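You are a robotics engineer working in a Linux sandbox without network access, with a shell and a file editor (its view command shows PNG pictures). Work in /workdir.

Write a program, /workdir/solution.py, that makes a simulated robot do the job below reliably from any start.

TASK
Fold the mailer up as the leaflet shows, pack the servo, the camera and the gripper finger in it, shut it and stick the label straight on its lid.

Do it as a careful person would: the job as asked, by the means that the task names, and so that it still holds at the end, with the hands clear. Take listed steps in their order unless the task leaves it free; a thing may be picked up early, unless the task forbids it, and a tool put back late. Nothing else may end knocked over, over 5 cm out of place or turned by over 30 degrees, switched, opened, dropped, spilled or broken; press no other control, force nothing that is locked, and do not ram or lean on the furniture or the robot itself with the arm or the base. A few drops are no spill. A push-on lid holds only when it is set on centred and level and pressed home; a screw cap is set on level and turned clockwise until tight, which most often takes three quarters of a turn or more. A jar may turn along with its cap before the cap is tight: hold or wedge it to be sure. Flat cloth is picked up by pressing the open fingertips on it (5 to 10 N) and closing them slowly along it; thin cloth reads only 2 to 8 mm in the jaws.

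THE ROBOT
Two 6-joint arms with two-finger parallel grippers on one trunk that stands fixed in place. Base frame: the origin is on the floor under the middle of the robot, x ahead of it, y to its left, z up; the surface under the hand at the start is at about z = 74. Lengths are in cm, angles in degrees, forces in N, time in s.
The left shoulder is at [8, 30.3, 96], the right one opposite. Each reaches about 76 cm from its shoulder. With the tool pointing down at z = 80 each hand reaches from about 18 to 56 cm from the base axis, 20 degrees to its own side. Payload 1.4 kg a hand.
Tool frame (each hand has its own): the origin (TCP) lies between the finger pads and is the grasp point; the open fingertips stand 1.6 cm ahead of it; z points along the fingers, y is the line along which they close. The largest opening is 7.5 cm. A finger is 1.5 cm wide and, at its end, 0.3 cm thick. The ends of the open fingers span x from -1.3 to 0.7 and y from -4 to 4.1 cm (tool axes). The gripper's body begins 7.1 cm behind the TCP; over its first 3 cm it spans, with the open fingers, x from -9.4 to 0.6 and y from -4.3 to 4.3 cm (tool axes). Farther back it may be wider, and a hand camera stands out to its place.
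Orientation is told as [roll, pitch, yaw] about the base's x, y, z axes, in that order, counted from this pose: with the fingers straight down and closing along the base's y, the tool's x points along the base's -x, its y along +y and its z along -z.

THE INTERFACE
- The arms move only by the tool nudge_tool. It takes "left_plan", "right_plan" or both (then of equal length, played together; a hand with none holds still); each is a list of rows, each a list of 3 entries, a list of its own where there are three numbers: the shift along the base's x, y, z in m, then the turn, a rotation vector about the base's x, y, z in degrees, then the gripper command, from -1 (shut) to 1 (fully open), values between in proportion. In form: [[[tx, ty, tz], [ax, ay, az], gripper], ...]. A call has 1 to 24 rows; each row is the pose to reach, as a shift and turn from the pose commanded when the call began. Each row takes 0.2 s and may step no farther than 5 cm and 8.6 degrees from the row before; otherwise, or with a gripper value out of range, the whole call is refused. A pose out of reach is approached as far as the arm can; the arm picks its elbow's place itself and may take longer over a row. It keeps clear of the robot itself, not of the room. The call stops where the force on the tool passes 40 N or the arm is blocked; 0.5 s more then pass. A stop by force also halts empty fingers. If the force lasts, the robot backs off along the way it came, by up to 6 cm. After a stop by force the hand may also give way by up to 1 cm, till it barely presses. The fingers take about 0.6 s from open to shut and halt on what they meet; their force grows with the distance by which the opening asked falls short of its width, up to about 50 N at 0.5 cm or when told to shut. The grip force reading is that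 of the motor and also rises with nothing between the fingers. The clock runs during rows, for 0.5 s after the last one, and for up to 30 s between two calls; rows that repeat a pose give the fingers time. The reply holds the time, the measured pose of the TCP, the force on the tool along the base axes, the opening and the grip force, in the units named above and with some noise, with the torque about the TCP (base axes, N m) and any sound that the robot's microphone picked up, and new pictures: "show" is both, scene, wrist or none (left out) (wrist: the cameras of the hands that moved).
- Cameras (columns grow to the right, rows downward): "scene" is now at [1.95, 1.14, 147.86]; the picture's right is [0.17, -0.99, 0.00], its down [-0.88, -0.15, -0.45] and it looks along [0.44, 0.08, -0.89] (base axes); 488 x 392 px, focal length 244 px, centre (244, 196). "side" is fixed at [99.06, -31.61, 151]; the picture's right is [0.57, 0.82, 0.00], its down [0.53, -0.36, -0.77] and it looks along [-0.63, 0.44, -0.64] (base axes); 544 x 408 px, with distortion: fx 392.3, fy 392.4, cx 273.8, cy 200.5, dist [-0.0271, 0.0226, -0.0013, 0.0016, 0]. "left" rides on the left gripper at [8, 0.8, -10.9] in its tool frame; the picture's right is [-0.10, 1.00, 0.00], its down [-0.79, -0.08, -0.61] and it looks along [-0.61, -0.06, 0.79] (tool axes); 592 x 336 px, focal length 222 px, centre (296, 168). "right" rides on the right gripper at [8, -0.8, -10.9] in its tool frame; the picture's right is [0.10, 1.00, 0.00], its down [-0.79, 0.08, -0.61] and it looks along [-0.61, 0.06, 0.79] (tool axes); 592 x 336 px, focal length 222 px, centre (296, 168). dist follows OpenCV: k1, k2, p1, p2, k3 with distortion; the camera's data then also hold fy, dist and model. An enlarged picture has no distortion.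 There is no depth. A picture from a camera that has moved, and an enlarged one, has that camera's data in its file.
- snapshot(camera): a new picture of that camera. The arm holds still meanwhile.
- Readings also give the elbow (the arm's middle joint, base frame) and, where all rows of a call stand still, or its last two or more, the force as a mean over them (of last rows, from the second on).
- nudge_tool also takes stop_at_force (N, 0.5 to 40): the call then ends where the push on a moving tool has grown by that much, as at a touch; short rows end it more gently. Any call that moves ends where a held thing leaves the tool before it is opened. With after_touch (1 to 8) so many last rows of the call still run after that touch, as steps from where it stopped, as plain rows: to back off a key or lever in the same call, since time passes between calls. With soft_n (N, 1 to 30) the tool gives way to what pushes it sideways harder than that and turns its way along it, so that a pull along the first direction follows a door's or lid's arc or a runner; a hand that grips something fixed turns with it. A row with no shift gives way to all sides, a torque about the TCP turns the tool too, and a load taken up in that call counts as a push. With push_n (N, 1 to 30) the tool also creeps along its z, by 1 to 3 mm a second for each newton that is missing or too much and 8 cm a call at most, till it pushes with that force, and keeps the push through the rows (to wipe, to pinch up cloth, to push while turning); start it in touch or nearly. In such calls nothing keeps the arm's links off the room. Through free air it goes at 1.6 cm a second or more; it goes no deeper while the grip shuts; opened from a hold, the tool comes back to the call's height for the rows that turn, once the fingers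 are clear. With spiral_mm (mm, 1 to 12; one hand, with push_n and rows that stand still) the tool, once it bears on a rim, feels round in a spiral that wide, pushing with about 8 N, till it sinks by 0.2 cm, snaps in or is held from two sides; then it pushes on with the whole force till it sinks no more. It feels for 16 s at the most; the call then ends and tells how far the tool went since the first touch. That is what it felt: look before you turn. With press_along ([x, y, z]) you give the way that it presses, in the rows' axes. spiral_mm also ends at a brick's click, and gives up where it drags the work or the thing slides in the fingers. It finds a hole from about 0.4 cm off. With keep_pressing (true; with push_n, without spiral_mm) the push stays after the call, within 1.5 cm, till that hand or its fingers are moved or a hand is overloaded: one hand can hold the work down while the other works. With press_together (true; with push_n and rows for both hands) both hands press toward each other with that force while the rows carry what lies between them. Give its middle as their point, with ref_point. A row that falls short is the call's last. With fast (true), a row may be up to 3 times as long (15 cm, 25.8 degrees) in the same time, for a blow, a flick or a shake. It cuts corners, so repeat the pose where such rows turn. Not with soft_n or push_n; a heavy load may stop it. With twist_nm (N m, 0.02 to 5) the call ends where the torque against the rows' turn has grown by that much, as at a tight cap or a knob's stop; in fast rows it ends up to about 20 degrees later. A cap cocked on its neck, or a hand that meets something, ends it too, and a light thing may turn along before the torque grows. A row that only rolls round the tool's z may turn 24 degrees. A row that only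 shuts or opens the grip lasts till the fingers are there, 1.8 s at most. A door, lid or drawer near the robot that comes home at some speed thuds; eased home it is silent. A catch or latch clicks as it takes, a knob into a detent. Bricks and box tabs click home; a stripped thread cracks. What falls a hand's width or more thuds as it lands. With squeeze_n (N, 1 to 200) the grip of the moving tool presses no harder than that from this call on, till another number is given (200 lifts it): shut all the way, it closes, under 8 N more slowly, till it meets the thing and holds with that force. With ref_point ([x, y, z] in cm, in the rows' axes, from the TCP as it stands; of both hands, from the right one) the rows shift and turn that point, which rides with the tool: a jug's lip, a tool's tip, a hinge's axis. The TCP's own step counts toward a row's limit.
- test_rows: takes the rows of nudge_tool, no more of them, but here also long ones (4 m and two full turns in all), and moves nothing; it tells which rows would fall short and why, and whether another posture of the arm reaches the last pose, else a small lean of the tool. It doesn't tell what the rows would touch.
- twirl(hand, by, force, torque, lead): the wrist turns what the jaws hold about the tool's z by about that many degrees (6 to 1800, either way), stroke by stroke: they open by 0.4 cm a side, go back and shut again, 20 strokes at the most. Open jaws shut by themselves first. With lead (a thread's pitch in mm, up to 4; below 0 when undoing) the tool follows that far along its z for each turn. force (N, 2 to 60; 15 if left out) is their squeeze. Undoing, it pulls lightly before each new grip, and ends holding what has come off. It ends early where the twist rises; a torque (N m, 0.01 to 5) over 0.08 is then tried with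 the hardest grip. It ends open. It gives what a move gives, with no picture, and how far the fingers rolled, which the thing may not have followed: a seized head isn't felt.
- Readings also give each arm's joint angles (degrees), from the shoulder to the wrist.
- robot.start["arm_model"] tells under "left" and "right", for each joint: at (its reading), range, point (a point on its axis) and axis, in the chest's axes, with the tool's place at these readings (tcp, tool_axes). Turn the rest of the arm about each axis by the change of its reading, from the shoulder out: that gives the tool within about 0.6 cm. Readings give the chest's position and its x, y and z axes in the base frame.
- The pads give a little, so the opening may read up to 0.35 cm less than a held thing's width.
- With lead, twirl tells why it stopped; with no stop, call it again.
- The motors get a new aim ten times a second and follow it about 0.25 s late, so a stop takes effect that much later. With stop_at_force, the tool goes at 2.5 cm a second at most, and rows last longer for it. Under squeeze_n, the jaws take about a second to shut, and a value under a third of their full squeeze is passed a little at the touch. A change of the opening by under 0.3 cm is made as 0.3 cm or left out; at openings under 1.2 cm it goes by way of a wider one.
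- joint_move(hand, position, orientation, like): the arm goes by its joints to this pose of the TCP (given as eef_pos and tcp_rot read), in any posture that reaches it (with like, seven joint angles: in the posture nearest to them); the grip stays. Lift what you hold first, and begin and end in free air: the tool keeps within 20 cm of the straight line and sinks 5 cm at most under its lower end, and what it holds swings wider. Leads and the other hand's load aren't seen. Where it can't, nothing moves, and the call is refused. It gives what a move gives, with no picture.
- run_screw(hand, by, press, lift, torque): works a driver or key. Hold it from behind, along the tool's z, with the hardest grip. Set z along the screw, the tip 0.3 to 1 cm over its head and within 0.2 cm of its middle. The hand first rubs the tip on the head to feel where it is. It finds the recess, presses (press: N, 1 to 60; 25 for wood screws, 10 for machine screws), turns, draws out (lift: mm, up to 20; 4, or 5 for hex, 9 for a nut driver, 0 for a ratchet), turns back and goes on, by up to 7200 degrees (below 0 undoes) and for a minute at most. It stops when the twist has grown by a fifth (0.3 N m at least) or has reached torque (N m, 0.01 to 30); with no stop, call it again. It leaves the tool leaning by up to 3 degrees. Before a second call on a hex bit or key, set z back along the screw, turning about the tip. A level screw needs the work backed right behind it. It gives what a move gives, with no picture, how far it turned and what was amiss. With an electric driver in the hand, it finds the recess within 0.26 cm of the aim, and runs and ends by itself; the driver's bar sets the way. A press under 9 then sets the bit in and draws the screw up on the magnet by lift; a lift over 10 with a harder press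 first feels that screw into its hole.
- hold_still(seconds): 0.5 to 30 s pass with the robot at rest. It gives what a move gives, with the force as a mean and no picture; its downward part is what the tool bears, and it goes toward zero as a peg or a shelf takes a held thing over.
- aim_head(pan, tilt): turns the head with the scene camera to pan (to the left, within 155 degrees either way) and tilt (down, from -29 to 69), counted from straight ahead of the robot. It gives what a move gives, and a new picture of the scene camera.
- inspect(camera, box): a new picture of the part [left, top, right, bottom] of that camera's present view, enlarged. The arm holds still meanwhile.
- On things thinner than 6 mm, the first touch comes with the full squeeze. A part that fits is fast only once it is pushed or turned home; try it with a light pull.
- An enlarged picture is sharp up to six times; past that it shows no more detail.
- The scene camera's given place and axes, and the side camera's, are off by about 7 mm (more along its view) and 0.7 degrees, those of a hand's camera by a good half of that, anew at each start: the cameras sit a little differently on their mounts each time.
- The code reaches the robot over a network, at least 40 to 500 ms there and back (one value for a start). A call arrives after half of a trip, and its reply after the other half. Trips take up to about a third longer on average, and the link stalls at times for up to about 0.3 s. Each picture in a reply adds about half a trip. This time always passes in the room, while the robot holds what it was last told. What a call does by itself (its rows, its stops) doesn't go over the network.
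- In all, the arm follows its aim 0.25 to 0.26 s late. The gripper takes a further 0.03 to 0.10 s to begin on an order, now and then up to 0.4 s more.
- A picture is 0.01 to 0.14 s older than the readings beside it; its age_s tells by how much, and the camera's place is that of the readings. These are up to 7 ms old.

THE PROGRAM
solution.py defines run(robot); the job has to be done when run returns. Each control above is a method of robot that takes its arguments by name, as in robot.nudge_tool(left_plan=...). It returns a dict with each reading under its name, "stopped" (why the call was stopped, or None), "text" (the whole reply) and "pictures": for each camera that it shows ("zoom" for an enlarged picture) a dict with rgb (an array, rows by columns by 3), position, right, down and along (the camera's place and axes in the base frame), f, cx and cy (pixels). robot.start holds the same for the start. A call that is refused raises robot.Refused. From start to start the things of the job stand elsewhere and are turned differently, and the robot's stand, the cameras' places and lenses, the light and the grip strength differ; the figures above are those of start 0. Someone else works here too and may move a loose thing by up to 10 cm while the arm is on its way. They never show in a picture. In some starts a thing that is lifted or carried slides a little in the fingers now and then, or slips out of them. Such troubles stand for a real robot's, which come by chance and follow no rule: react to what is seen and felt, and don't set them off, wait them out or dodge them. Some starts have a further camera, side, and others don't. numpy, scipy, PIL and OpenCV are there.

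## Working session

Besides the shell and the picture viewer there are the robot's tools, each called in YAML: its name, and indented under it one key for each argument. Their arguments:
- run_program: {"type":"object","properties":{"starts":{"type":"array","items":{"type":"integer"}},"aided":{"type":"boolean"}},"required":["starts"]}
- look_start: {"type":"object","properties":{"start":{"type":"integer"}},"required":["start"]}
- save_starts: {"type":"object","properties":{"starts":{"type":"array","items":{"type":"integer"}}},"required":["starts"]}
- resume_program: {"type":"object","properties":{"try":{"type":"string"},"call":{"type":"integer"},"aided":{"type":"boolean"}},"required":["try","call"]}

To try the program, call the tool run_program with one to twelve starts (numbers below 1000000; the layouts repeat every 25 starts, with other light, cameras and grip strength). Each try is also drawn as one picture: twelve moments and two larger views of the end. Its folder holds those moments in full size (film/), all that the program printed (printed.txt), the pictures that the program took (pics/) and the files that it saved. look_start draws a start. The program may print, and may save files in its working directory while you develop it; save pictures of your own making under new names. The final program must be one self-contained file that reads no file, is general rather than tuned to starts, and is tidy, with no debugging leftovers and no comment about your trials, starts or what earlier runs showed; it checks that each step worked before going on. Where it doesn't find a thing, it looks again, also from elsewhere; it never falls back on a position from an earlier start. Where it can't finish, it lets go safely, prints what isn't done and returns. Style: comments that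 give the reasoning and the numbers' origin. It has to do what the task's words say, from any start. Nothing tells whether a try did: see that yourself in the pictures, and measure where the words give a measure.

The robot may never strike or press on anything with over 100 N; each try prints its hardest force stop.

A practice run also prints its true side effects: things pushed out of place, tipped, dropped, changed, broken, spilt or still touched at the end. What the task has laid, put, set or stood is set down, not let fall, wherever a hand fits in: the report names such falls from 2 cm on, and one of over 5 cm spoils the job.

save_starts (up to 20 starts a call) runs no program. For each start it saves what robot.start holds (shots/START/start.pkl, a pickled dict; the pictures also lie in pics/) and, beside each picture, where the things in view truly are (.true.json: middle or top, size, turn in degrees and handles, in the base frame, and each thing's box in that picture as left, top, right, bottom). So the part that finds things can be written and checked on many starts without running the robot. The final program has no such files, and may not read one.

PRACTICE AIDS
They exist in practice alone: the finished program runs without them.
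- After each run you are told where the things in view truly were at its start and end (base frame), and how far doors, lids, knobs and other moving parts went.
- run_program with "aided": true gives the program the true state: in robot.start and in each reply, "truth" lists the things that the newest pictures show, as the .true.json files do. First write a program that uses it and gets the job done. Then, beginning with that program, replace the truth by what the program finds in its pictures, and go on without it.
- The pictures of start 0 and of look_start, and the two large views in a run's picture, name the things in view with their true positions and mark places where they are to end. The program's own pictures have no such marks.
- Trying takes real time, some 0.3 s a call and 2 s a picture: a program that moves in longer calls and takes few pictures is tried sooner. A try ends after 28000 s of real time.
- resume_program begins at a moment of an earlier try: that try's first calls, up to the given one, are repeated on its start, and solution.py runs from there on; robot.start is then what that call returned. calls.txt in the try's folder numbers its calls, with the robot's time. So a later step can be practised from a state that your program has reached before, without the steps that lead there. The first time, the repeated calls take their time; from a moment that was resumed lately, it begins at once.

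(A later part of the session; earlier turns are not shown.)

run_program:
  starts: [211,221,217,236,246,242,200,205,202,216,215,219]
  aided: true

```text
start 211: the program ran to its end; ended at 46 s after 23 calls; force stops 0; side effects: spares label is still touched; picture: runs/113_start211/film.png
truly, at the start (base frame, cm): mailer middle [33.0, -9.2, 74.1], turned -96.0 degrees; servo middle [38.5, 22.0, 74.9], turned 145.0 degrees; mailer inside top [33.4, -9.2, 74.3], turned -96.0 degrees; camera middle [47.9, 11.9, 74.9], turned 33.0 degrees; gripper finger middle [20.4, 11.2, 74.9], turned -14.0 degrees; label middle [37.0, -49.2, 81.5], turned -83.0 degrees; mailer right outer wall middle [31.7, -22.4, 74.1], turned to 0.0 degrees (shut 90.0, open 0.0); mailer right wall top middle [31.3, -26.1, 74.1], turned to 0.0 degrees (shut 90.0, open 0.0); mailer right inner wall middle [30.9, -29.7, 74.1], turned to 0.0 degrees (shut 90.0, open 0.0); mailer right back ear middle [41.2, -22.3, 74.1], turned to 0.0 degrees (shut 90.0, open 0.0); mailer right front ear middle [22.4, -20.4, 74.1], turned to -0.0 degrees (shut 90.0, open 0.0); mailer back wall middle [42.5, -10.2, 74.1], turned to -0.0 degrees (shut 90.0, open 0.0); mailer front wall middle [23.6, -8.2, 74.1], turned to 0.0 degrees (shut 90.0, open 0.0); mailer left front ear middle [24.9, 4.0, 74.1], turned to -0.0 degrees (shut 90.0, open 0.0); mailer right lid wing middle [50.8, -22.3, 74.1], turned to 0.0 degrees (shut 90.0, open 0.0); mailer left wall top middle [34.8, 7.7, 74.1], turned to 0.0 degrees (shut 90.0, open 0.0)
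truly, at the end (base frame, cm): mailer middle [33.0, -9.2, 74.1], turned -96.0 degrees; servo middle [38.5, 22.0, 74.9], turned 145.0 degrees; mailer inside top [33.4, -9.2, 74.3], turned -96.0 degrees; camera middle [47.9, 11.9, 74.9], turned 33.0 degrees; gripper finger middle [20.4, 11.2, 74.9], turned -14.0 degrees; label middle [38.6, -49.0, 89.5], turned -90.0 degrees; label feeder middle [41.2, -48.7, 77.7], turned -83.0 degrees; mailer right inner wall middle [30.9, -29.7, 74.1], turned to 0.0 degrees (shut 90.0, open 0.0); mailer right wall top middle [31.3, -26.1, 74.1], turned to 0.0 degrees (shut 90.0, open 0.0); mailer right outer wall middle [31.7, -22.4, 74.1], turned to 0.0 degrees (shut 90.0, open 0.0); mailer right back ear middle [41.2, -22.3, 74.1], turned to 0.0 degrees (shut 90.0, open 0.0); mailer right lid wing middle [50.8, -22.3, 74.1], turned to 0.0 degrees (shut 90.0, open 0.0); light switch rocker middle [55.0, 48.4, 119.3], turned to 7.0 degrees (shut -7.0, open 7.0); mailer right front ear middle [22.4, -20.4, 74.1], turned to -0.0 degrees (shut 90.0, open 0.0); mailer left inner wall middle [35.1, 11.4, 74.1], turned to 0.0 degrees (shut 90.0, open 0.0); mailer left wall top middle [34.8, 7.7, 74.1], turned to 0.0 degrees (shut 90.0, open 0.0)
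truly, parts that move: mailer right outer wall turns from 90 (shut) to 0 (open) degrees: 0 at the start, 0 to 0 on the way, 0 at the end; mailer right wall top turns from 90 (shut) to 0 (open) degrees: 0 at the start, 0 to 0 on the way, 0 at the end; mailer right inner wall turns from 90 (shut) to 0 (open) degrees: 0 at the start, 0 to 0 on the way, 0 at the end; mailer right back ear turns from 90 (shut) to 0 (open) degrees: 0 at the start, 0 to 0 on the way, 0 at the end; mailer right front ear turns from 90 (shut) to 0 (open) degrees: -0 at the start, -0 to -0 on the way, -0 at the end; mailer back wall turns from 90 (shut) to 0 (open) degrees: -0 at the start, -0 to -0 on the way, -0 at the end; mailer front wall turns from 90 (shut) to 0 (open) degrees: 0 at the start, 0 to 0 on the way, 0 at the end; mailer left front ear turns from 90 (shut) to 0 (open) degrees: -0 at the start, -0 to -0 on the way, -0 at the end

start 221: the program ran to its end; ended at 51 s after 23 calls; force stops 0; side effects: none; picture: runs/113_start221/film.png
truly, at the start (base frame, cm): mailer middle [53.3, -4.4, 74.1], turned 141.0 degrees; servo middle [58.1, 19.0, 74.9], turned 118.0 degrees; mailer inside top [53.0, -4.7, 74.3], turned 141.0 degrees; camera middle [44.2, 28.8, 74.9], turned 86.0 degrees; gripper finger middle [34.3, 21.2, 74.9], turned 70.0 degrees; label middle [40.0, -48.2, 81.5], turned -77.0 degrees; mailer right lid wing middle [32.6, -12.2, 74.1], turned to 0.0 degrees (shut 90.0, open 0.0); mailer right back ear middle [37.8, -4.1, 74.1], turned to 0.0 degrees (shut 90.0, open 0.0); mailer lid middle [41.4, -19.2, 74.1], turned to -0.0 degrees (shut 90.0, open 0.0); mailer tuck flap middle [35.8, -26.2, 74.1], turned to -0.0 degrees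 (shut 90.0, open 0.0); mailer back wall middle [47.3, -11.9, 74.1], turned to -0.0 degrees (shut 90.0, open 0.0); mailer right inner wall middle [37.2, 8.5, 74.1], turned to 0.0 degrees (shut 90.0, open 0.0); mailer right wall top middle [40.1, 6.2, 74.1], turned to 0.0 degrees (shut 90.0, open 0.0); mailer right outer wall middle [43.0, 3.9, 74.1], turned to 0.0 degrees (shut 90.0, open 0.0); mailer left lid wing middle [50.1, -26.3, 74.1], turned to 0.0 degrees (shut 90.0, open 0.0); mailer left back ear middle [56.9, -19.5, 74.1], turned to 0.0 degrees (shut 90.0, open 0.0)
truly, at the end (base frame, cm): mailer middle [53.3, -4.4, 74.1], turned 141.0 degrees; servo middle [58.1, 19.0, 74.9], turned 118.0 degrees; mailer inside top [53.0, -4.7, 74.3], turned 141.0 degrees; camera middle [44.2, 28.8, 74.9], turned 86.0 degrees; gripper finger middle [34.3, 21.2, 74.9], turned 70.0 degrees; label middle [44.7, -48.6, 81.5], turned -97.0 degrees; label feeder middle [44.2, -47.2, 77.7], turned -77.0 degrees; mailer tuck flap middle [35.8, -26.2, 74.1], turned to -0.0 degrees (shut 90.0, open 0.0); mailer left lid wing middle [50.1, -26.3, 74.1], turned to 0.0 degrees (shut 90.0, open 0.0); mailer lid middle [41.4, -19.2, 74.1], turned to -0.0 degrees (shut 90.0, open 0.0); mailer left back ear middle [56.9, -19.5, 74.1], turned to 0.0 degrees (shut 90.0, open 0.0); mailer right lid wing middle [32.6, -12.2, 74.1], turned to 0.0 degrees (shut 90.0, open 0.0); mailer back wall middle [47.3, -11.9, 74.1], turned to -0.0 degrees (shut 90.0, open 0.0); light switch rocker middle [60.0, 53.4, 119.3], turned to 7.0 degrees (shut -7.0, open 7.0); mailer right inner wall middle [37.2, 8.5, 74.1], turned to 0.0 degrees (shut 90.0, open 0.0)
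truly, parts that move: mailer right lid wing turns from 90 (shut) to 0 (open) degrees: 0 at the start, 0 to 0 on the way, 0 at the end; mailer right back ear turns from 90 (shut) to 0 (open) degrees: 0 at the start, 0 to 0 on the way, 0 at the end; mailer lid turns from 90 (shut) to 0 (open) degrees: -0 at the start, -0 to -0 on the way, -0 at the end; mailer tuck flap turns from 90 (shut) to 0 (open) degrees: -0 at the start, -0 to -0 on the way, -0 at the end; mailer back wall turns from 90 (shut) to 0 (open) degrees: -0 at the start, -0 to -0 on the way, -0 at the end; mailer right inner wall turns from 90 (shut) to 0 (open) degrees: 0 at the start, 0 to 0 on the way, 0 at the end; mailer right wall top turns from 90 (shut) to 0 (open) degrees: 0 at the start, 0 to 0 on the way, 0 at the end; mailer right outer wall turns from 90 (shut) to 0 (open) degrees: 0 at the start, 0 to 0 on the way, 0 at the end

start 217: the program ran to its end; ended at 55 s after 23 calls; force stops 0; side effects: spares label is still touched; picture: runs/113_start217/film.png
truly, at the start (base frame, cm): mailer middle [52.0, -23.9, 74.1], turned 22.0 degrees; servo middle [28.2, 13.5, 74.9], turned -163.0 degrees; mailer inside top [51.8, -23.6, 74.3], turned 22.0 degrees; camera middle [45.5, 13.7, 74.9], turned 113.0 degrees; gripper finger middle [40.7, 31.3, 74.9], turned 42.0 degrees; label middle [43.3, -46.0, 81.5], turned -120.0 degrees; mailer left inner wall middle [32.8, -31.6, 74.1], turned to 0.0 degrees (shut 90.0, open 0.0); mailer left wall top middle [36.2, -30.2, 74.1], turned to 0.0 degrees (shut 90.0, open 0.0); mailer left back ear middle [37.1, -19.7, 74.1], turned to 0.0 degrees (shut 90.0, open 0.0); mailer left outer wall middle [39.7, -28.8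, 74.1], turned to 0.0 degrees (shut 90.0, open 0.0); mailer left lid wing middle [34.5, -10.4, 74.1], turned to 0.0 degrees (shut 90.0, open 0.0); mailer left front ear middle [44.1, -37.2, 74.1], turned to -0.0 degrees (shut 90.0, open 0.0); mailer back wall middle [48.4, -15.1, 74.1], turned to -0.0 degrees (shut 90.0, open 0.0); light switch rocker middle [55.0, 48.4, 119.3], turned to 7.0 degrees (shut -7.0, open 7.0); mailer lid middle [45.0, -6.3, 74.1], turned to -0.0 degrees (shut 90.0, open 0.0); label feeder middle [47.0, -48.2, 77.7], turned -120.0 degrees
truly, at the end (base frame, cm): mailer middle [52.0, -23.9, 74.1], turned 22.0 degrees; servo middle [28.2, 13.5, 74.9], turned -163.0 degrees; mailer inside top [51.8, -23.6, 74.3], turned 22.0 degrees; camera middle [45.5, 13.7, 74.9], turned 113.0 degrees; gripper finger middle [40.7, 31.3, 74.9], turned 42.0 degrees; label middle [44.9, -46.7, 89.6], turned -120.0 degrees; label feeder middle [47.0, -48.2, 77.7], turned -120.0 degrees; mailer left front ear middle [44.1, -37.2, 74.1], turned to -0.0 degrees (shut 90.0, open 0.0); mailer left wall top middle [36.2, -30.2, 74.1], turned to 0.0 degrees (shut 90.0, open 0.0); mailer left outer wall middle [39.7, -28.8, 74.1], turned to 0.0 degrees (shut 90.0, open 0.0); mailer left inner wall middle [32.8, -31.6, 74.1], turned to 0.0 degrees (shut 90.0, open 0.0); mailer front wall middle [55.5, -32.8, 74.1], turned to 0.0 degrees (shut 90.0, open 0.0); mailer left back ear middle [37.1, -19.7, 74.1], turned to 0.0 degrees (shut 90.0, open 0.0); mailer right front ear middle [66.8, -28.2, 74.1], turned to -0.0 degrees (shut 90.0, open 0.0); light switch rocker middle [55.0, 48.4, 119.3], turned to 7.0 degrees (shut -7.0, open 7.0); mailer back wall middle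 [48.4, -15.1, 74.1], turned to -0.0 degrees (shut 90.0, open 0.0)
truly, parts that move: mailer left inner wall turns from 90 (shut) to 0 (open) degrees: 0 at the start, 0 to 0 on the way, 0 at the end; mailer left wall top turns from 90 (shut) to 0 (open) degrees: 0 at the start, 0 to 0 on the way, 0 at the end; mailer left back ear turns from 90 (shut) to 0 (open) degrees: 0 at the start, 0 to 0 on the way, 0 at the end; mailer left outer wall turns from 90 (shut) to 0 (open) degrees: 0 at the start, 0 to 0 on the way, 0 at the end; mailer left lid wing turns from 90 (shut) to 0 (open) degrees: 0 at the start, 0 to 0 on the way, 0 at the end; mailer left front ear turns from 90 (shut) to 0 (open) degrees: -0 at the start, -0 to -0 on the way, -0 at the end; mailer back wall turns from 90 (shut) to 0 (open) degrees: -0 at the start, -0 to -0 on the way, -0 at the end; light switch rocker turns from -7 (shut) to 7 (open) degrees: 7 at the start, 7 to 7 on the way, 7 at the end

start 236: the program ran to its end; ended at 47 s after 23 calls; force stops 0; side effects: spares label is still touched; picture: runs/113_start236/film.png
truly, at the start (base frame, cm): mailer middle [33.0, -9.2, 74.1], turned -96.0 degrees; servo middle [38.5, 22.0, 74.9], turned 145.0 degrees; mailer inside top [33.4, -9.2, 74.3], turned -96.0 degrees; camera middle [47.9, 11.9, 74.9], turned 33.0 degrees; gripper finger middle [20.4, 11.2, 74.9], turned -14.0 degrees; label middle [37.0, -49.2, 81.5], turned -83.0 degrees; mailer left inner wall middle [35.1, 11.4, 74.1], turned to 0.0 degrees (shut 90.0, open 0.0); mailer right outer wall middle [31.7, -22.4, 74.1], turned to 0.0 degrees (shut 90.0, open 0.0); mailer left wall top middle [34.8, 7.7, 74.1], turned to 0.0 degrees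 (shut 90.0, open 0.0); mailer right back ear middle [41.2, -22.3, 74.1], turned to 0.0 degrees (shut 90.0, open 0.0); mailer right wall top middle [31.3, -26.1, 74.1], turned to 0.0 degrees (shut 90.0, open 0.0); mailer left outer wall middle [34.4, 4.0, 74.1], turned to 0.0 degrees (shut 90.0, open 0.0); mailer left front ear middle [24.9, 4.0, 74.1], turned to -0.0 degrees (shut 90.0, open 0.0); mailer back wall middle [42.5, -10.2, 74.1], turned to -0.0 degrees (shut 90.0, open 0.0); mailer right inner wall middle [30.9, -29.7, 74.1], turned to 0.0 degrees (shut 90.0, open 0.0); mailer right front ear middle [22.4, -20.4, 74.1], turned to -0.0 degrees (shut 90.0, open 0.0)
truly, at the end (base frame, cm): mailer middle [33.0, -9.2, 74.1], turned -96.0 degrees; servo middle [38.5, 22.0, 74.9], turned 145.0 degrees; mailer inside top [33.4, -9.2, 74.3], turned -96.0 degrees; camera middle [47.9, 11.9, 74.9], turned 33.0 degrees; gripper finger middle [20.4, 11.2, 74.9], turned -14.0 degrees; label middle [39.2, -48.7, 89.8], turned -90.0 degrees; label feeder middle [41.2, -48.7, 77.7], turned -83.0 degrees; mailer right inner wall middle [30.9, -29.7, 74.1], turned to 0.0 degrees (shut 90.0, open 0.0); mailer right wall top middle [31.3, -26.1, 74.1], turned to 0.0 degrees (shut 90.0, open 0.0); mailer right back ear middle [41.2, -22.3, 74.1], turned to 0.0 degrees (shut 90.0, open 0.0); mailer right outer wall middle [31.7, -22.4, 74.1], turned to 0.0 degrees (shut 90.0, open 0.0); mailer right lid wing middle [50.8, -22.3, 74.1], turned to 0.0 degrees (shut 90.0, open 0.0); light switch rocker middle [55.0, 48.4, 119.3], turned to 7.0 degrees (shut -7.0, open 7.0); mailer right front ear middle [22.4, -20.4, 74.1], turned to -0.0 degrees (shut 90.0, open 0.0); mailer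 left inner wall middle [35.1, 11.4, 74.1], turned to 0.0 degrees (shut 90.0, open 0.0); mailer left wall top middle [34.8, 7.7, 74.1], turned to 0.0 degrees (shut 90.0, open 0.0)
truly, parts that move: mailer left inner wall turns from 90 (shut) to 0 (open) degrees: 0 at the start, 0 to 0 on the way, 0 at the end; mailer right outer wall turns from 90 (shut) to 0 (open) degrees: 0 at the start, 0 to 0 on the way, 0 at the end; mailer left wall top turns from 90 (shut) to 0 (open) degrees: 0 at the start, 0 to 0 on the way, 0 at the end; mailer right back ear turns from 90 (shut) to 0 (open) degrees: 0 at the start, 0 to 0 on the way, 0 at the end; mailer right wall top turns from 90 (shut) to 0 (open) degrees: 0 at the start, 0 to 0 on the way, 0 at the end; mailer left outer wall turns from 90 (shut) to 0 (open) degrees: 0 at the start, 0 to 0 on the way, 0 at the end; mailer left front ear turns from 90 (shut) to 0 (open) degrees: -0 at the start, -0 to -0 on the way, -0 at the end; mailer back wall turns from 90 (shut) to 0 (open) degrees: -0 at the start, -0 to -0 on the way, -0 at the end

start 246: the program ran to its end; ended at 47 s after 23 calls; force stops 0; side effects: spares label is still touched; picture: runs/113_start246/film.png
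truly, at the start (base frame, cm): mailer middle [53.3, -4.4, 74.1], turned 141.0 degrees; servo middle [58.1, 19.0, 74.9], turned 118.0 degrees; mailer inside top [53.0, -4.7, 74.3], turned 141.0 degrees; camera middle [44.2, 28.8, 74.9], turned 86.0 degrees; gripper finger middle [34.3, 21.2, 74.9], turned 70.0 degrees; label middle [40.0, -48.2, 81.5], turned -77.0 degrees; mailer right lid wing middle [32.6, -12.2, 74.1], turned to 0.0 degrees (shut 90.0, open 0.0); mailer lid middle [41.4, -19.2, 74.1], turned to -0.0 degrees (shut 90.0, open 0.0); mailer tuck flap middle [35.8, -26.2, 74.1], turned to -0.0 degrees (shut 90.0, open 0.0); mailer back wall middle [47.3, -11.9, 74.1], turned to -0.0 degrees (shut 90.0, open 0.0); mailer right back ear middle [37.8, -4.1, 74.1], turned to 0.0 degrees (shut 90.0, open 0.0); mailer left lid wing middle [50.1, -26.3, 74.1], turned to 0.0 degrees (shut 90.0, open 0.0); mailer left back ear middle [56.9, -19.5, 74.1], turned to 0.0 degrees (shut 90.0, open 0.0); mailer right outer wall middle [43.0, 3.9, 74.1], turned to 0.0 degrees (shut 90.0, open 0.0); mailer right wall top middle [40.1, 6.2, 74.1], turned to 0.0 degrees (shut 90.0, open 0.0); mailer right inner wall middle [37.2, 8.5, 74.1], turned to 0.0 degrees (shut 90.0, open 0.0)
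truly, at the end (base frame, cm): mailer middle [53.3, -4.4, 74.1], turned 141.0 degrees; servo middle [58.1, 19.0, 74.9], turned 118.0 degrees; mailer inside top [53.0, -4.7, 74.3], turned 141.0 degrees; camera middle [44.2, 28.8, 74.9], turned 86.0 degrees; gripper finger middle [34.3, 21.2, 74.9], turned 70.0 degrees; label middle [41.3, -47.5, 89.6], turned -88.0 degrees; label feeder middle [44.2, -47.2, 77.7], turned -77.0 degrees; mailer tuck flap middle [35.8, -26.2, 74.1], turned to -0.0 degrees (shut 90.0, open 0.0); mailer left lid wing middle [50.1, -26.3, 74.1], turned to 0.0 degrees (shut 90.0, open 0.0); mailer lid middle [41.4, -19.2, 74.1], turned to -0.0 degrees (shut 90.0, open 0.0); mailer left back ear middle [56.9, -19.5, 74.1], turned to 0.0 degrees (shut 90.0, open 0.0); mailer right lid wing middle [32.6, -12.2, 74.1], turned to 0.0 degrees (shut 90.0, open 0.0); mailer back wall middle [47.3, -11.9, 74.1], turned to -0.0 degrees (shut 90.0, open 0.0); mailer right inner wall middle [37.2, 8.5, 74.1], turned to 0.0 degrees (shut 90.0, open 0.0); light switch rocker middle [60.0, 53.4, 119.3], turned to 7.0 degrees (shut -7.0, open 7.0); mailer right wall top middle [40.1, 6.2, 74.1], turned to 0.0 degrees (shut 90.0, open 0.0)
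truly, parts that move: mailer right lid wing turns from 90 (shut) to 0 (open) degrees: 0 at the start, 0 to 0 on the way, 0 at the end; mailer lid turns from 90 (shut) to 0 (open) degrees: -0 at the start, -0 to -0 on the way, -0 at the end; mailer tuck flap turns from 90 (shut) to 0 (open) degrees: -0 at the start, -0 to -0 on the way, -0 at the end; mailer back wall turns from 90 (shut) to 0 (open) degrees: -0 at the start, -0 to -0 on the way, -0 at the end; mailer right back ear turns from 90 (shut) to 0 (open) degrees: 0 at the start, 0 to 0 on the way, 0 at the end; mailer left lid wing turns from 90 (shut) to 0 (open) degrees: 0 at the start, 0 to 0 on the way, 0 at the end; mailer left back ear turns from 90 (shut) to 0 (open) degrees: 0 at the start, 0 to 0 on the way, 0 at the end; mailer right outer wall turns from 90 (shut) to 0 (open) degrees: 0 at the start, 0 to 0 on the way, 0 at the end

start 242: the program ran to its end; ended at 45 s after 23 calls; force stops 0; side effects: spares label is still touched; picture: runs/113_start242/film.png
truly, at the start (base frame, cm): mailer middle [52.0, -23.9, 74.1], turned 22.0 degrees; servo middle [28.2, 13.5, 74.9], turned -163.0 degrees; mailer inside top [51.8, -23.6, 74.3], turned 22.0 degrees; camera middle [45.5, 13.7, 74.9], turned 113.0 degrees; gripper finger middle [40.7, 31.3, 74.9], turned 42.0 degrees; label middle [43.3, -46.0, 81.5], turned -120.0 degrees; mailer left inner wall middle [32.8, -31.6, 74.1], turned to 0.0 degrees (shut 90.0, open 0.0); mailer left wall top middle [36.2, -30.2, 74.1], turned to 0.0 degrees (shut 90.0, open 0.0); mailer left back ear middle [37.1, -19.7, 74.1], turned to 0.0 degrees (shut 90.0, open 0.0); mailer left outer wall middle [39.7, -28.8, 74.1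], turned to 0.0 degrees (shut 90.0, open 0.0); mailer left lid wing middle [34.5, -10.4, 74.1], turned to 0.0 degrees (shut 90.0, open 0.0); mailer left front ear middle [44.1, -37.2, 74.1], turned to -0.0 degrees (shut 90.0, open 0.0); mailer back wall middle [48.4, -15.1, 74.1], turned to -0.0 degrees (shut 90.0, open 0.0); mailer lid middle [45.0, -6.3, 74.1], turned to -0.0 degrees (shut 90.0, open 0.0); mailer front wall middle [55.5, -32.8, 74.1], turned to 0.0 degrees (shut 90.0, open 0.0); label feeder middle [47.0, -48.2, 77.7], turned -120.0 degrees
truly, at the end (base frame, cm): mailer middle [52.0, -23.9, 74.1], turned 22.0 degrees; servo middle [28.2, 13.5, 74.9], turned -163.0 degrees; mailer inside top [51.8, -23.6, 74.3], turned 22.0 degrees; camera middle [45.5, 13.7, 74.9], turned 113.0 degrees; gripper finger middle [40.7, 31.3, 74.9], turned 42.0 degrees; label middle [44.1, -46.5, 89.1], turned -120.0 degrees; label feeder middle [47.0, -48.1, 77.7], turned -120.0 degrees; mailer left front ear middle [44.1, -37.2, 74.1], turned to -0.0 degrees (shut 90.0, open 0.0); mailer left wall top middle [36.2, -30.2, 74.1], turned to 0.0 degrees (shut 90.0, open 0.0); mailer left outer wall middle [39.7, -28.8, 74.1], turned to 0.0 degrees (shut 90.0, open 0.0); mailer left inner wall middle [32.8, -31.6, 74.1], turned to 0.0 degrees (shut 90.0, open 0.0); mailer front wall middle [55.5, -32.8, 74.1], turned to 0.0 degrees (shut 90.0, open 0.0); mailer left back ear middle [37.1, -19.7, 74.1], turned to 0.0 degrees (shut 90.0, open 0.0); mailer right front ear middle [66.8, -28.2, 74.1], turned to -0.0 degrees (shut 90.0, open 0.0); mailer back wall middle [48.4, -15.1, 74.1], turned to -0.0 degrees (shut 90.0, open 0.0); light switch rocker middle [55.0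, 48.4, 119.3], turned to 7.0 degrees (shut -7.0, open 7.0)
truly, parts that move: mailer left inner wall turns from 90 (shut) to 0 (open) degrees: 0 at the start, 0 to 0 on the way, 0 at the end; mailer left wall top turns from 90 (shut) to 0 (open) degrees: 0 at the start, 0 to 0 on the way, 0 at the end; mailer left back ear turns from 90 (shut) to 0 (open) degrees: 0 at the start, 0 to 0 on the way, 0 at the end; mailer left outer wall turns from 90 (shut) to 0 (open) degrees: 0 at the start, 0 to 0 on the way, 0 at the end; mailer left lid wing turns from 90 (shut) to 0 (open) degrees: 0 at the start, 0 to 0 on the way, 0 at the end; mailer left front ear turns from 90 (shut) to 0 (open) degrees: -0 at the start, -0 to -0 on the way, -0 at the end; mailer back wall turns from 90 (shut) to 0 (open) degrees: -0 at the start, -0 to -0 on the way, -0 at the end; mailer lid turns from 90 (shut) to 0 (open) degrees: -0 at the start, -0 to -0 on the way, -0 at the end

start 200: the program ran to its end; ended at 50 s after 23 calls; force stops 0; side effects: spares label is still touched; picture: runs/113_start200/film.png
truly, at the start (base frame, cm): mailer middle [29.7, 6.8, 74.1], turned -85.0 degrees; servo middle [48.8, 37.9, 74.9], turned -69.0 degrees; mailer inside top [30.1, 6.8, 74.3], turned -85.0 degrees; camera middle [38.9, 36.8, 74.9], turned -149.0 degrees; gripper finger middle [41.4, 46.7, 74.9], turned -156.0 degrees; label middle [41.7, -27.7, 81.5], turned -99.0 degrees; mailer front wall middle [20.2, 5.9, 74.1], turned to 0.0 degrees (shut 90.0, open 0.0); mailer right outer wall middle [30.8, -6.4, 74.1], turned to 0.0 degrees (shut 90.0, open 0.0); mailer right front ear middle [21.4, -6.3, 74.1], turned to 0.0 degrees (shut 90.0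, open 0.0); mailer left inner wall middle [27.8, 27.4, 74.1], turned to 0.0 degrees (shut 90.0, open 0.0); mailer right wall top middle [31.2, -10.1, 74.1], turned to 0.0 degrees (shut 90.0, open 0.0); mailer left wall top middle [28.1, 23.7, 74.1], turned to 0.0 degrees (shut 90.0, open 0.0); mailer back wall middle [39.2, 7.6, 74.1], turned to -0.0 degrees (shut 90.0, open 0.0); mailer right back ear middle [40.1, -4.6, 74.1], turned to 0.0 degrees (shut 90.0, open 0.0); mailer right inner wall middle [31.5, -13.8, 74.1], turned to 0.0 degrees (shut 90.0, open 0.0); mailer left outer wall middle [28.5, 20.0, 74.1], turned to 0.0 degrees (shut 90.0, open 0.0)
truly, at the end (base frame, cm): mailer middle [29.7, 6.8, 74.1], turned -85.0 degrees; servo middle [48.8, 37.9, 74.9], turned -69.0 degrees; mailer inside top [30.1, 6.8, 74.3], turned -85.0 degrees; camera middle [38.9, 36.8, 74.9], turned -149.0 degrees; gripper finger middle [41.4, 46.7, 74.9], turned -156.0 degrees; label middle [43.0, -27.7, 90.2], turned -98.0 degrees; label feeder middle [46.0, -28.4, 77.7], turned -99.0 degrees; mailer right inner wall middle [31.5, -13.8, 74.1], turned to 0.0 degrees (shut 90.0, open 0.0); mailer right wall top middle [31.2, -10.1, 74.1], turned to 0.0 degrees (shut 90.0, open 0.0); mailer right back ear middle [40.1, -4.6, 74.1], turned to 0.0 degrees (shut 90.0, open 0.0); mailer left inner wall middle [27.8, 27.4, 74.1], turned to 0.0 degrees (shut 90.0, open 0.0); mailer right outer wall middle [30.8, -6.4, 74.1], turned to 0.0 degrees (shut 90.0, open 0.0); mailer left wall top middle [28.1, 23.7, 74.1], turned to 0.0 degrees (shut 90.0, open 0.0); mailer right lid wing middle [49.6, -2.7, 74.1], turned to 0.0 degrees (shut 90.0, open 0.0); mailer left outer wall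 middle [28.5, 20.0, 74.1], turned to 0.0 degrees (shut 90.0, open 0.0); mailer left front ear middle [19.2, 18.1, 74.1], turned to 0.0 degrees (shut 90.0, open 0.0)
truly, parts that move: mailer front wall turns from 90 (shut) to 0 (open) degrees: 0 at the start, 0 to 0 on the way, 0 at the end; mailer right outer wall turns from 90 (shut) to 0 (open) degrees: 0 at the start, 0 to 0 on the way, 0 at the end; mailer right front ear turns from 90 (shut) to 0 (open) degrees: 0 at the start, 0 to 0 on the way, 0 at the end; mailer left inner wall turns from 90 (shut) to 0 (open) degrees: 0 at the start, 0 to 0 on the way, 0 at the end; mailer right wall top turns from 90 (shut) to 0 (open) degrees: 0 at the start, 0 to 0 on the way, 0 at the end; mailer left wall top turns from 90 (shut) to 0 (open) degrees: 0 at the start, 0 to 0 on the way, 0 at the end; mailer back wall turns from 90 (shut) to 0 (open) degrees: -0 at the start, -0 to -0 on the way, -0 at the end; mailer right back ear turns from 90 (shut) to 0 (open) degrees: 0 at the start, 0 to 0 on the way, 0 at the end

start 205: the program ran to its end; ended at 47 s after 23 calls; force stops 0; side effects: spares label is still touched; picture: runs/113_start205/film.png
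truly, at the start (base frame, cm): mailer middle [34.2, 8.1, 74.1], turned -110.0 degrees; servo middle [54.1, 45.6, 74.9], turned 45.0 degrees; mailer inside top [34.6, 8.0, 74.3], turned -110.0 degrees; camera middle [57.5, 30.6, 74.9], turned -30.0 degrees; gripper finger middle [40.7, 37.7, 74.9], turned 2.0 degrees; label middle [39.1, -31.7, 81.5], turned -76.0 degrees; mailer right outer wall middle [29.7, -4.3, 74.1], turned to 0.0 degrees (shut 90.0, open 0.0); mailer right wall top middle [28.4, -7.8, 74.1], turned to 0.0 degrees (shut 90.0, open 0.0); mailer right inner wall middle [27.1, -11.3, 74.1], turned to 0.0 degrees (shut 90.0, open 0.0); mailer right front ear middle [21.2, -0.2, 74.1], turned to -0.0 degrees (shut 90.0, open 0.0); mailer right back ear middle [38.9, -6.6, 74.1], turned to 0.0 degrees (shut 90.0, open 0.0); mailer left front ear middle [29.6, 22.9, 74.1], turned to -0.0 degrees (shut 90.0, open 0.0); mailer front wall middle [25.3, 11.4, 74.1], turned to 0.0 degrees (shut 90.0, open 0.0); mailer left wall top middle [40.0, 24.1, 74.1], turned to 0.0 degrees (shut 90.0, open 0.0); mailer left outer wall middle [38.8, 20.6, 74.1], turned to 0.0 degrees (shut 90.0, open 0.0); mailer left inner wall middle [41.3, 27.5, 74.1], turned to 0.0 degrees (shut 90.0, open 0.0)
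truly, at the end (base frame, cm): mailer middle [34.2, 8.1, 74.1], turned -110.0 degrees; servo middle [54.1, 45.6, 74.9], turned 45.0 degrees; mailer inside top [34.6, 8.0, 74.3], turned -110.0 degrees; camera middle [57.5, 30.6, 74.9], turned -30.0 degrees; gripper finger middle [40.7, 37.7, 74.9], turned 2.0 degrees; label middle [40.0, -31.6, 89.3], turned -76.0 degrees; label feeder middle [43.3, -30.7, 77.7], turned -76.0 degrees; mailer right inner wall middle [27.1, -11.3, 74.1], turned to 0.0 degrees (shut 90.0, open 0.0); mailer right lid wing middle [48.2, -9.0, 74.1], turned to 0.0 degrees (shut 90.0, open 0.0); mailer right back ear middle [38.9, -6.6, 74.1], turned to 0.0 degrees (shut 90.0, open 0.0); mailer left front ear middle [29.6, 22.9, 74.1], turned to -0.0 degrees (shut 90.0, open 0.0); mailer right wall top middle [28.4, -7.8, 74.1], turned to 0.0 degrees (shut 90.0, open 0.0); mailer left inner wall middle [41.3, 27.5, 74.1], turned to 0.0 degrees (shut 90.0, open 0.0); mailer right outer wall middle [29.7, -4.3, 74.1], turned to 0.0 degrees (shut 90.0, open 0.0); mailer left wall top middle [40.0, 24.1, 74.1], turned to 0.0 degrees (shut 90.0, open 0.0); mailer left outer wall middle [38.8, 20.6, 74.1], turned to 0.0 degrees (shut 90.0, open 0.0)
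truly, parts that move: mailer right outer wall turns from 90 (shut) to 0 (open) degrees: 0 at the start, 0 to 0 on the way, 0 at the end; mailer right wall top turns from 90 (shut) to 0 (open) degrees: 0 at the start, 0 to 0 on the way, 0 at the end; mailer right inner wall turns from 90 (shut) to 0 (open) degrees: 0 at the start, 0 to 0 on the way, 0 at the end; mailer right front ear turns from 90 (shut) to 0 (open) degrees: -0 at the start, -0 to -0 on the way, -0 at the end; mailer right back ear turns from 90 (shut) to 0 (open) degrees: 0 at the start, 0 to 0 on the way, 0 at the end; mailer left front ear turns from 90 (shut) to 0 (open) degrees: -0 at the start, -0 to -0 on the way, -0 at the end; mailer front wall turns from 90 (shut) to 0 (open) degrees: 0 at the start, 0 to 0 on the way, 0 at the end; mailer left wall top turns from 90 (shut) to 0 (open) degrees: 0 at the start, 0 to 0 on the way, 0 at the end

start 202: the program ran to its end; ended at 50 s after 23 calls; force stops 0; side effects: spares label is still touched; picture: runs/113_start202/film.png
truly, at the start (base frame, cm): mailer middle [47.7, -8.1, 74.1], turned 33.0 degrees; servo middle [38.4, 31.2, 74.9], turned 81.0 degrees; mailer inside top [47.4, -7.7, 74.3], turned 33.0 degrees; camera middle [51.1, 39.9, 74.9], turned 95.0 degrees; gripper finger middle [62.5, 33.0, 74.9], turned 26.0 degrees; label middle [65.7, -31.1, 81.5], turned -82.0 degrees; mailer left inner wall middle [30.4, -19.4, 74.1], turned to -0.0 degrees (shut 90.0, open 0.0); mailer left front ear middle [42.5, -22.7, 74.1], turned to -0.0 degrees (shut 90.0, open 0.0); mailer left wall top middle [33.4, -17.4, 74.1], turned to -0.0 degrees (shut 90.0, open 0.0); mailer left outer wall middle [36.6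, -15.3, 74.1], turned to -0.0 degrees (shut 90.0, open 0.0); mailer tuck flap middle [32.4, 15.3, 74.1], turned to -0.0 degrees (shut 90.0, open 0.0); mailer left back ear middle [32.3, -6.9, 74.1], turned to 0.0 degrees (shut 90.0, open 0.0); mailer front wall middle [52.9, -16.1, 74.1], turned to 0.0 degrees (shut 90.0, open 0.0)
truly, at the end (base frame, cm): mailer middle [47.7, -8.1, 74.1], turned 33.0 degrees; servo middle [38.4, 31.2, 74.9], turned 81.0 degrees; mailer inside top [47.4, -7.7, 74.3], turned 33.0 degrees; camera middle [51.1, 39.9, 74.9], turned 95.0 degrees; gripper finger middle [62.5, 33.0, 74.9], turned 26.0 degrees; label middle [66.8, -31.1, 88.9], turned -82.0 degrees; label feeder middle [70.0, -30.5, 77.7], turned -82.0 degrees; mailer front wall middle [52.9, -16.1, 74.1], turned to 0.0 degrees (shut 90.0, open 0.0); mailer right front ear middle [63.1, -9.3, 74.1], turned to -0.0 degrees (shut 90.0, open 0.0); mailer left front ear middle [42.5, -22.7, 74.1], turned to -0.0 degrees (shut 90.0, open 0.0); mailer tuck flap middle [32.4, 15.3, 74.1], turned to -0.0 degrees (shut 90.0, open 0.0); mailer right outer wall middle [58.8, -0.8, 74.1], turned to 0.0 degrees (shut 90.0, open 0.0); mailer right wall top middle [61.9, 1.2, 74.1], turned to 0.0 degrees (shut 90.0, open 0.0); mailer left outer wall middle [36.6, -15.3, 74.1], turned to -0.0 degrees (shut 90.0, open 0.0); mailer right inner wall middle [65.0, 3.2, 74.1], turned to 0.0 degrees (shut 90.0, open 0.0); mailer left wall top middle [33.4, -17.4, 74.1], turned to -0.0 degrees (shut 90.0, open 0.0)
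truly, parts that move: mailer left inner wall turns from 90 (shut) to 0 (open) degrees: -0 at the start, -0 to -0 on the way, -0 at the end; mailer left front ear turns from 90 (shut) to 0 (open) degrees: -0 at the start, -0 to -0 on the way, -0 at the end; mailer left wall top turns from 90 (shut) to 0 (open) degrees: -0 at the start, -0 to -0 on the way, -0 at the end; mailer left outer wall turns from 90 (shut) to 0 (open) degrees: -0 at the start, -0 to -0 on the way, -0 at the end; mailer tuck flap turns from 90 (shut) to 0 (open) degrees: -0 at the start, -0 to -0 on the way, -0 at the end; mailer left back ear turns from 90 (shut) to 0 (open) degrees: 0 at the start, 0 to 0 on the way, 0 at the end; mailer front wall turns from 90 (shut) to 0 (open) degrees: 0 at the start, 0 to 0 on the way, 0 at the end; mailer lid turns from 90 (shut) to 0 (open) degrees: -0 at the start, -0 to -0 on the way, -0 at the end

start 216: the program ran to its end; ended at 45 s after 22 calls; force stops 1, the hardest at 40 N; side effects: spares label is still touched; picture: runs/113_start216/film.png
truly, at the start (base frame, cm): mailer middle [47.6, -10.9, 74.1], turned -113.0 degrees; servo middle [41.4, 41.0, 74.9], turned 12.0 degrees; mailer inside top [48.0, -11.1, 74.3], turned -113.0 degrees; camera middle [39.4, 15.8, 74.9], turned 131.0 degrees; gripper finger middle [53.7, 34.1, 74.9], turned -50.0 degrees; label middle [56.3, -36.9, 81.5], turned -120.0 degrees; mailer right front ear middle [34.2, -18.6, 74.1], turned to -0.0 degrees (shut 90.0, open 0.0); mailer front wall middle [38.8, -7.3, 74.1], turned to 0.0 degrees (shut 90.0, open 0.0); mailer left front ear middle [43.6, 4.0, 74.1], turned to -0.0 degrees (shut 90.0, open 0.0); mailer right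 outer wall middle [42.5, -23.1, 74.1], turned to 0.0 degrees (shut 90.0, open 0.0); mailer right wall top middle [41.1, -26.6, 74.1], turned to 0.0 degrees (shut 90.0, open 0.0); mailer right inner wall middle [39.7, -30.0, 74.1], turned to 0.0 degrees (shut 90.0, open 0.0); mailer left wall top middle [54.1, 4.8, 74.1], turned to 0.0 degrees (shut 90.0, open 0.0); mailer left outer wall middle [52.7, 1.3, 74.1], turned to 0.0 degrees (shut 90.0, open 0.0); mailer left inner wall middle [55.6, 8.2, 74.1], turned to 0.0 degrees (shut 90.0, open 0.0); mailer right back ear middle [51.6, -25.8, 74.1], turned to 0.0 degrees (shut 90.0, open 0.0)
truly, at the end (base frame, cm): mailer middle [47.6, -10.9, 74.1], turned -113.0 degrees; servo middle [41.4, 41.0, 74.9], turned 12.0 degrees; mailer inside top [48.0, -11.1, 74.3], turned -113.0 degrees; camera middle [39.4, 15.8, 74.9], turned 131.0 degrees; gripper finger middle [53.7, 34.1, 74.9], turned -50.0 degrees; label middle [58.1, -37.1, 83.6], turned -122.0 degrees; label feeder middle [60.0, -39.0, 77.7], turned -120.0 degrees; mailer right lid wing middle [60.9, -28.6, 74.1], turned to 0.0 degrees (shut 90.0, open 0.0); mailer right back ear middle [51.6, -25.8, 74.1], turned to 0.0 degrees (shut 90.0, open 0.0); mailer right inner wall middle [39.7, -30.0, 74.1], turned to 0.0 degrees (shut 90.0, open 0.0); mailer right wall top middle [41.1, -26.6, 74.1], turned to 0.0 degrees (shut 90.0, open 0.0); mailer right outer wall middle [42.5, -23.1, 74.1], turned to 0.0 degrees (shut 90.0, open 0.0); mailer lid middle [65.1, -18.2, 74.1], turned to -0.0 degrees (shut 90.0, open 0.0); mailer back wall middle [56.5, -14.6, 74.1], turned to -0.0 degrees (shut 90.0, open 0.0); mailer tuck flap middle [73.5, -21.6, 74.1],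 turned to -0.0 degrees (shut 90.0, open 0.0); mailer right front ear middle [34.2, -18.6, 74.1], turned to -0.0 degrees (shut 90.0, open 0.0)
truly, parts that move: mailer right front ear turns from 90 (shut) to 0 (open) degrees: -0 at the start, -0 to -0 on the way, -0 at the end; mailer front wall turns from 90 (shut) to 0 (open) degrees: 0 at the start, 0 to 0 on the way, 0 at the end; mailer left front ear turns from 90 (shut) to 0 (open) degrees: -0 at the start, -0 to -0 on the way, -0 at the end; mailer right outer wall turns from 90 (shut) to 0 (open) degrees: 0 at the start, 0 to 0 on the way, 0 at the end; mailer right wall top turns from 90 (shut) to 0 (open) degrees: 0 at the start, 0 to 0 on the way, 0 at the end; mailer right inner wall turns from 90 (shut) to 0 (open) degrees: 0 at the start, 0 to 0 on the way, 0 at the end; mailer left wall top turns from 90 (shut) to 0 (open) degrees: 0 at the start, 0 to 0 on the way, 0 at the end; mailer left outer wall turns from 90 (shut) to 0 (open) degrees: 0 at the start, 0 to 0 on the way, 0 at the end
STOP Stopped('a move ended early: stopped in row 7 (right hand): the force on the tool passed its limit at 40 N (the readings are from after the stop); the commanded pose is now the measured one')

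start 215: the program ran to its end; ended at 47 s after 23 calls; force stops 0; side effects: spares label is still touched; picture: runs/113_start215/film.png
truly, at the start (base frame, cm): mailer middle [37.6, -10.2, 74.1], turned -112.0 degrees; servo middle [30.5, 35.8, 74.9], turned 7.0 degrees; mailer inside top [38.0, -10.3, 74.3], turned -112.0 degrees; camera middle [55.5, 6.6, 74.9], turned 122.0 degrees; gripper finger middle [49.5, 23.2, 74.9], turned 36.0 degrees; label middle [57.3, -42.2, 81.5], turned -78.0 degrees; mailer front wall middle [28.7, -6.7, 74.1], turned to 0.0 degrees (shut 90.0, open 0.0); mailer right front ear middle [24.3, -18.1, 74.1], turned to -0.0 degrees (shut 90.0, open 0.0); mailer right outer wall middle [32.7, -22.5, 74.1], turned to 0.0 degrees (shut 90.0, open 0.0); mailer right wall top middle [31.3, -26.0, 74.1], turned to 0.0 degrees (shut 90.0, open 0.0); mailer back wall middle [46.5, -13.7, 74.1], turned to -0.0 degrees (shut 90.0, open 0.0); mailer right inner wall middle [30.0, -29.4, 74.1], turned to 0.0 degrees (shut 90.0, open 0.0); mailer right back ear middle [41.8, -25.1, 74.1], turned to 0.0 degrees (shut 90.0, open 0.0); mailer left front ear middle [33.3, 4.7, 74.1], turned to -0.0 degrees (shut 90.0, open 0.0); mailer left outer wall middle [42.5, 2.1, 74.1], turned to 0.0 degrees (shut 90.0, open 0.0); mailer left wall top middle [43.8, 5.6, 74.1], turned to 0.0 degrees (shut 90.0, open 0.0)
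truly, at the end (base frame, cm): mailer middle [37.6, -10.2, 74.1], turned -112.0 degrees; servo middle [30.5, 35.8, 74.9], turned 7.0 degrees; mailer inside top [38.0, -10.3, 74.3], turned -112.0 degrees; camera middle [55.5, 6.6, 74.9], turned 122.0 degrees; gripper finger middle [49.5, 23.2, 74.9], turned 36.0 degrees; label middle [59.1, -42.1, 89.4], turned -79.0 degrees; label feeder middle [61.5, -41.3, 77.7], turned -78.0 degrees; mailer right lid wing middle [51.1, -27.7, 74.1], turned to 0.0 degrees (shut 90.0, open 0.0); mailer right back ear middle [41.8, -25.1, 74.1], turned to 0.0 degrees (shut 90.0, open 0.0); mailer tuck flap middle [63.6, -20.5, 74.1], turned to -0.0 degrees (shut 90.0, open 0.0); mailer lid middle [55.2, -17.2, 74.1], turned to -0.0 degrees (shut 90.0, open 0.0); mailer right inner wall middle [30.0, -29.4, 74.1], turned to 0.0 degrees (shut 90.0, open 0.0); mailer right wall top middle [31.3, -26.0, 74.1], turned to 0.0 degrees (shut 90.0, open 0.0); mailer back wall middle [46.5, -13.7, 74.1], turned to -0.0 degrees (shut 90.0, open 0.0); mailer right outer wall middle [32.7, -22.5, 74.1], turned to 0.0 degrees (shut 90.0, open 0.0); mailer left lid wing middle [59.4, -6.7, 74.1], turned to 0.0 degrees (shut 90.0, open 0.0)
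truly, parts that move: mailer front wall turns from 90 (shut) to 0 (open) degrees: 0 at the start, 0 to 0 on the way, 0 at the end; mailer right front ear turns from 90 (shut) to 0 (open) degrees: -0 at the start, -0 to -0 on the way, -0 at the end; mailer right outer wall turns from 90 (shut) to 0 (open) degrees: 0 at the start, 0 to 0 on the way, 0 at the end; mailer right wall top turns from 90 (shut) to 0 (open) degrees: 0 at the start, 0 to 0 on the way, 0 at the end; mailer back wall turns from 90 (shut) to 0 (open) degrees: -0 at the start, -0 to -0 on the way, -0 at the end; mailer right inner wall turns from 90 (shut) to 0 (open) degrees: 0 at the start, 0 to 0 on the way, 0 at the end; mailer right back ear turns from 90 (shut) to 0 (open) degrees: 0 at the start, 0 to 0 on the way, 0 at the end; mailer left front ear turns from 90 (shut) to 0 (open) degrees: -0 at the start, -0 to -0 on the way, -0 at the end

start 219: the program ran to its end; ended at 47 s after 23 calls; force stops 0; side effects: spares label is still touched; picture: runs/113_start219/film.png
truly, at the start (base frame, cm): mailer middle [36.0, -4.2, 74.1], turned -108.0 degrees; servo middle [52.2, 34.7, 74.9], turned -130.0 degrees; mailer inside top [36.4, -4.3, 74.3], turned -108.0 degrees; camera middle [34.4, 29.0, 74.9], turned -117.0 degrees; gripper finger middle [47.3, 25.9, 74.9], turned -160.0 degrees; label middle [50.7, -32.7, 81.5], turned -81.0 degrees; mailer right outer wall middle [32.0, -16.8, 74.1], turned to 0.0 degrees (shut 90.0, open 0.0); mailer right wall top middle [30.8, -20.3, 74.1], turned to 0.0 degrees (shut 90.0, open 0.0); mailer right front ear middle [23.3, -12.9, 74.1], turned to -0.0 degrees (shut 90.0, open 0.0); mailer right back ear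 middle [41.2, -18.7, 74.1], turned to 0.0 degrees (shut 90.0, open 0.0); mailer right inner wall middle [29.7, -23.8, 74.1], turned to 0.0 degrees (shut 90.0, open 0.0); mailer front wall middle [27.0, -1.2, 74.1], turned to 0.0 degrees (shut 90.0, open 0.0); mailer back wall middle [45.1, -7.1, 74.1], turned to -0.0 degrees (shut 90.0, open 0.0); mailer right lid wing middle [50.6, -20.7, 74.1], turned to 0.0 degrees (shut 90.0, open 0.0); mailer left outer wall middle [40.1, 8.4, 74.1], turned to 0.0 degrees (shut 90.0, open 0.0); mailer lid middle [54.1, -10.0, 74.1], turned to -0.0 degrees (shut 90.0, open 0.0)
truly, at the end (base frame, cm): mailer middle [36.0, -4.2, 74.1], turned -108.0 degrees; servo middle [52.2, 34.7, 74.9], turned -130.0 degrees; mailer inside top [36.4, -4.3, 74.3], turned -108.0 degrees; camera middle [34.4, 29.0, 74.9], turned -117.0 degrees; gripper finger middle [47.3, 25.9, 74.9], turned -160.0 degrees; label middle [52.0, -32.5, 89.6], turned -81.0 degrees; label feeder middle [55.0, -32.0, 77.7], turned -81.0 degrees; mailer right lid wing middle [50.6, -20.7, 74.1], turned to 0.0 degrees (shut 90.0, open 0.0); mailer right back ear middle [41.2, -18.7, 74.1], turned to 0.0 degrees (shut 90.0, open 0.0); mailer right inner wall middle [29.7, -23.8, 74.1], turned to 0.0 degrees (shut 90.0, open 0.0); mailer right wall top middle [30.8, -20.3, 74.1], turned to 0.0 degrees (shut 90.0, open 0.0); mailer lid middle [54.1, -10.0, 74.1], turned to -0.0 degrees (shut 90.0, open 0.0); mailer tuck flap middle [62.6, -12.8, 74.1], turned to -0.0 degrees (shut 90.0, open 0.0); mailer right outer wall middle [32.0, -16.8, 74.1], turned to 0.0 degrees (shut 90.0, open 0.0); mailer back wall middle [45.1, -7.1, 74.1], turned to -0.0 degrees (shut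 90.0, open 0.0); mailer right front ear middle [23.3, -12.9, 74.1], turned to -0.0 degrees (shut 90.0, open 0.0)
truly, parts that move: mailer right outer wall turns from 90 (shut) to 0 (open) degrees: 0 at the start, 0 to 0 on the way, 0 at the end; mailer right wall top turns from 90 (shut) to 0 (open) degrees: 0 at the start, 0 to 0 on the way, 0 at the end; mailer right front ear turns from 90 (shut) to 0 (open) degrees: -0 at the start, -0 to -0 on the way, -0 at the end; mailer right back ear turns from 90 (shut) to 0 (open) degrees: 0 at the start, 0 to 0 on the way, 0 at the end; mailer right inner wall turns from 90 (shut) to 0 (open) degrees: 0 at the start, 0 to 0 on the way, 0 at the end; mailer front wall turns from 90 (shut) to 0 (open) degrees: 0 at the start, 0 to 0 on the way, 0 at the end; mailer back wall turns from 90 (shut) to 0 (open) degrees: -0 at the start, -0 to -0 on the way, -0 at the end; mailer right lid wing turns from 90 (shut) to 0 (open) degrees: 0 at the start, 0 to 0 on the way, 0 at the end
```

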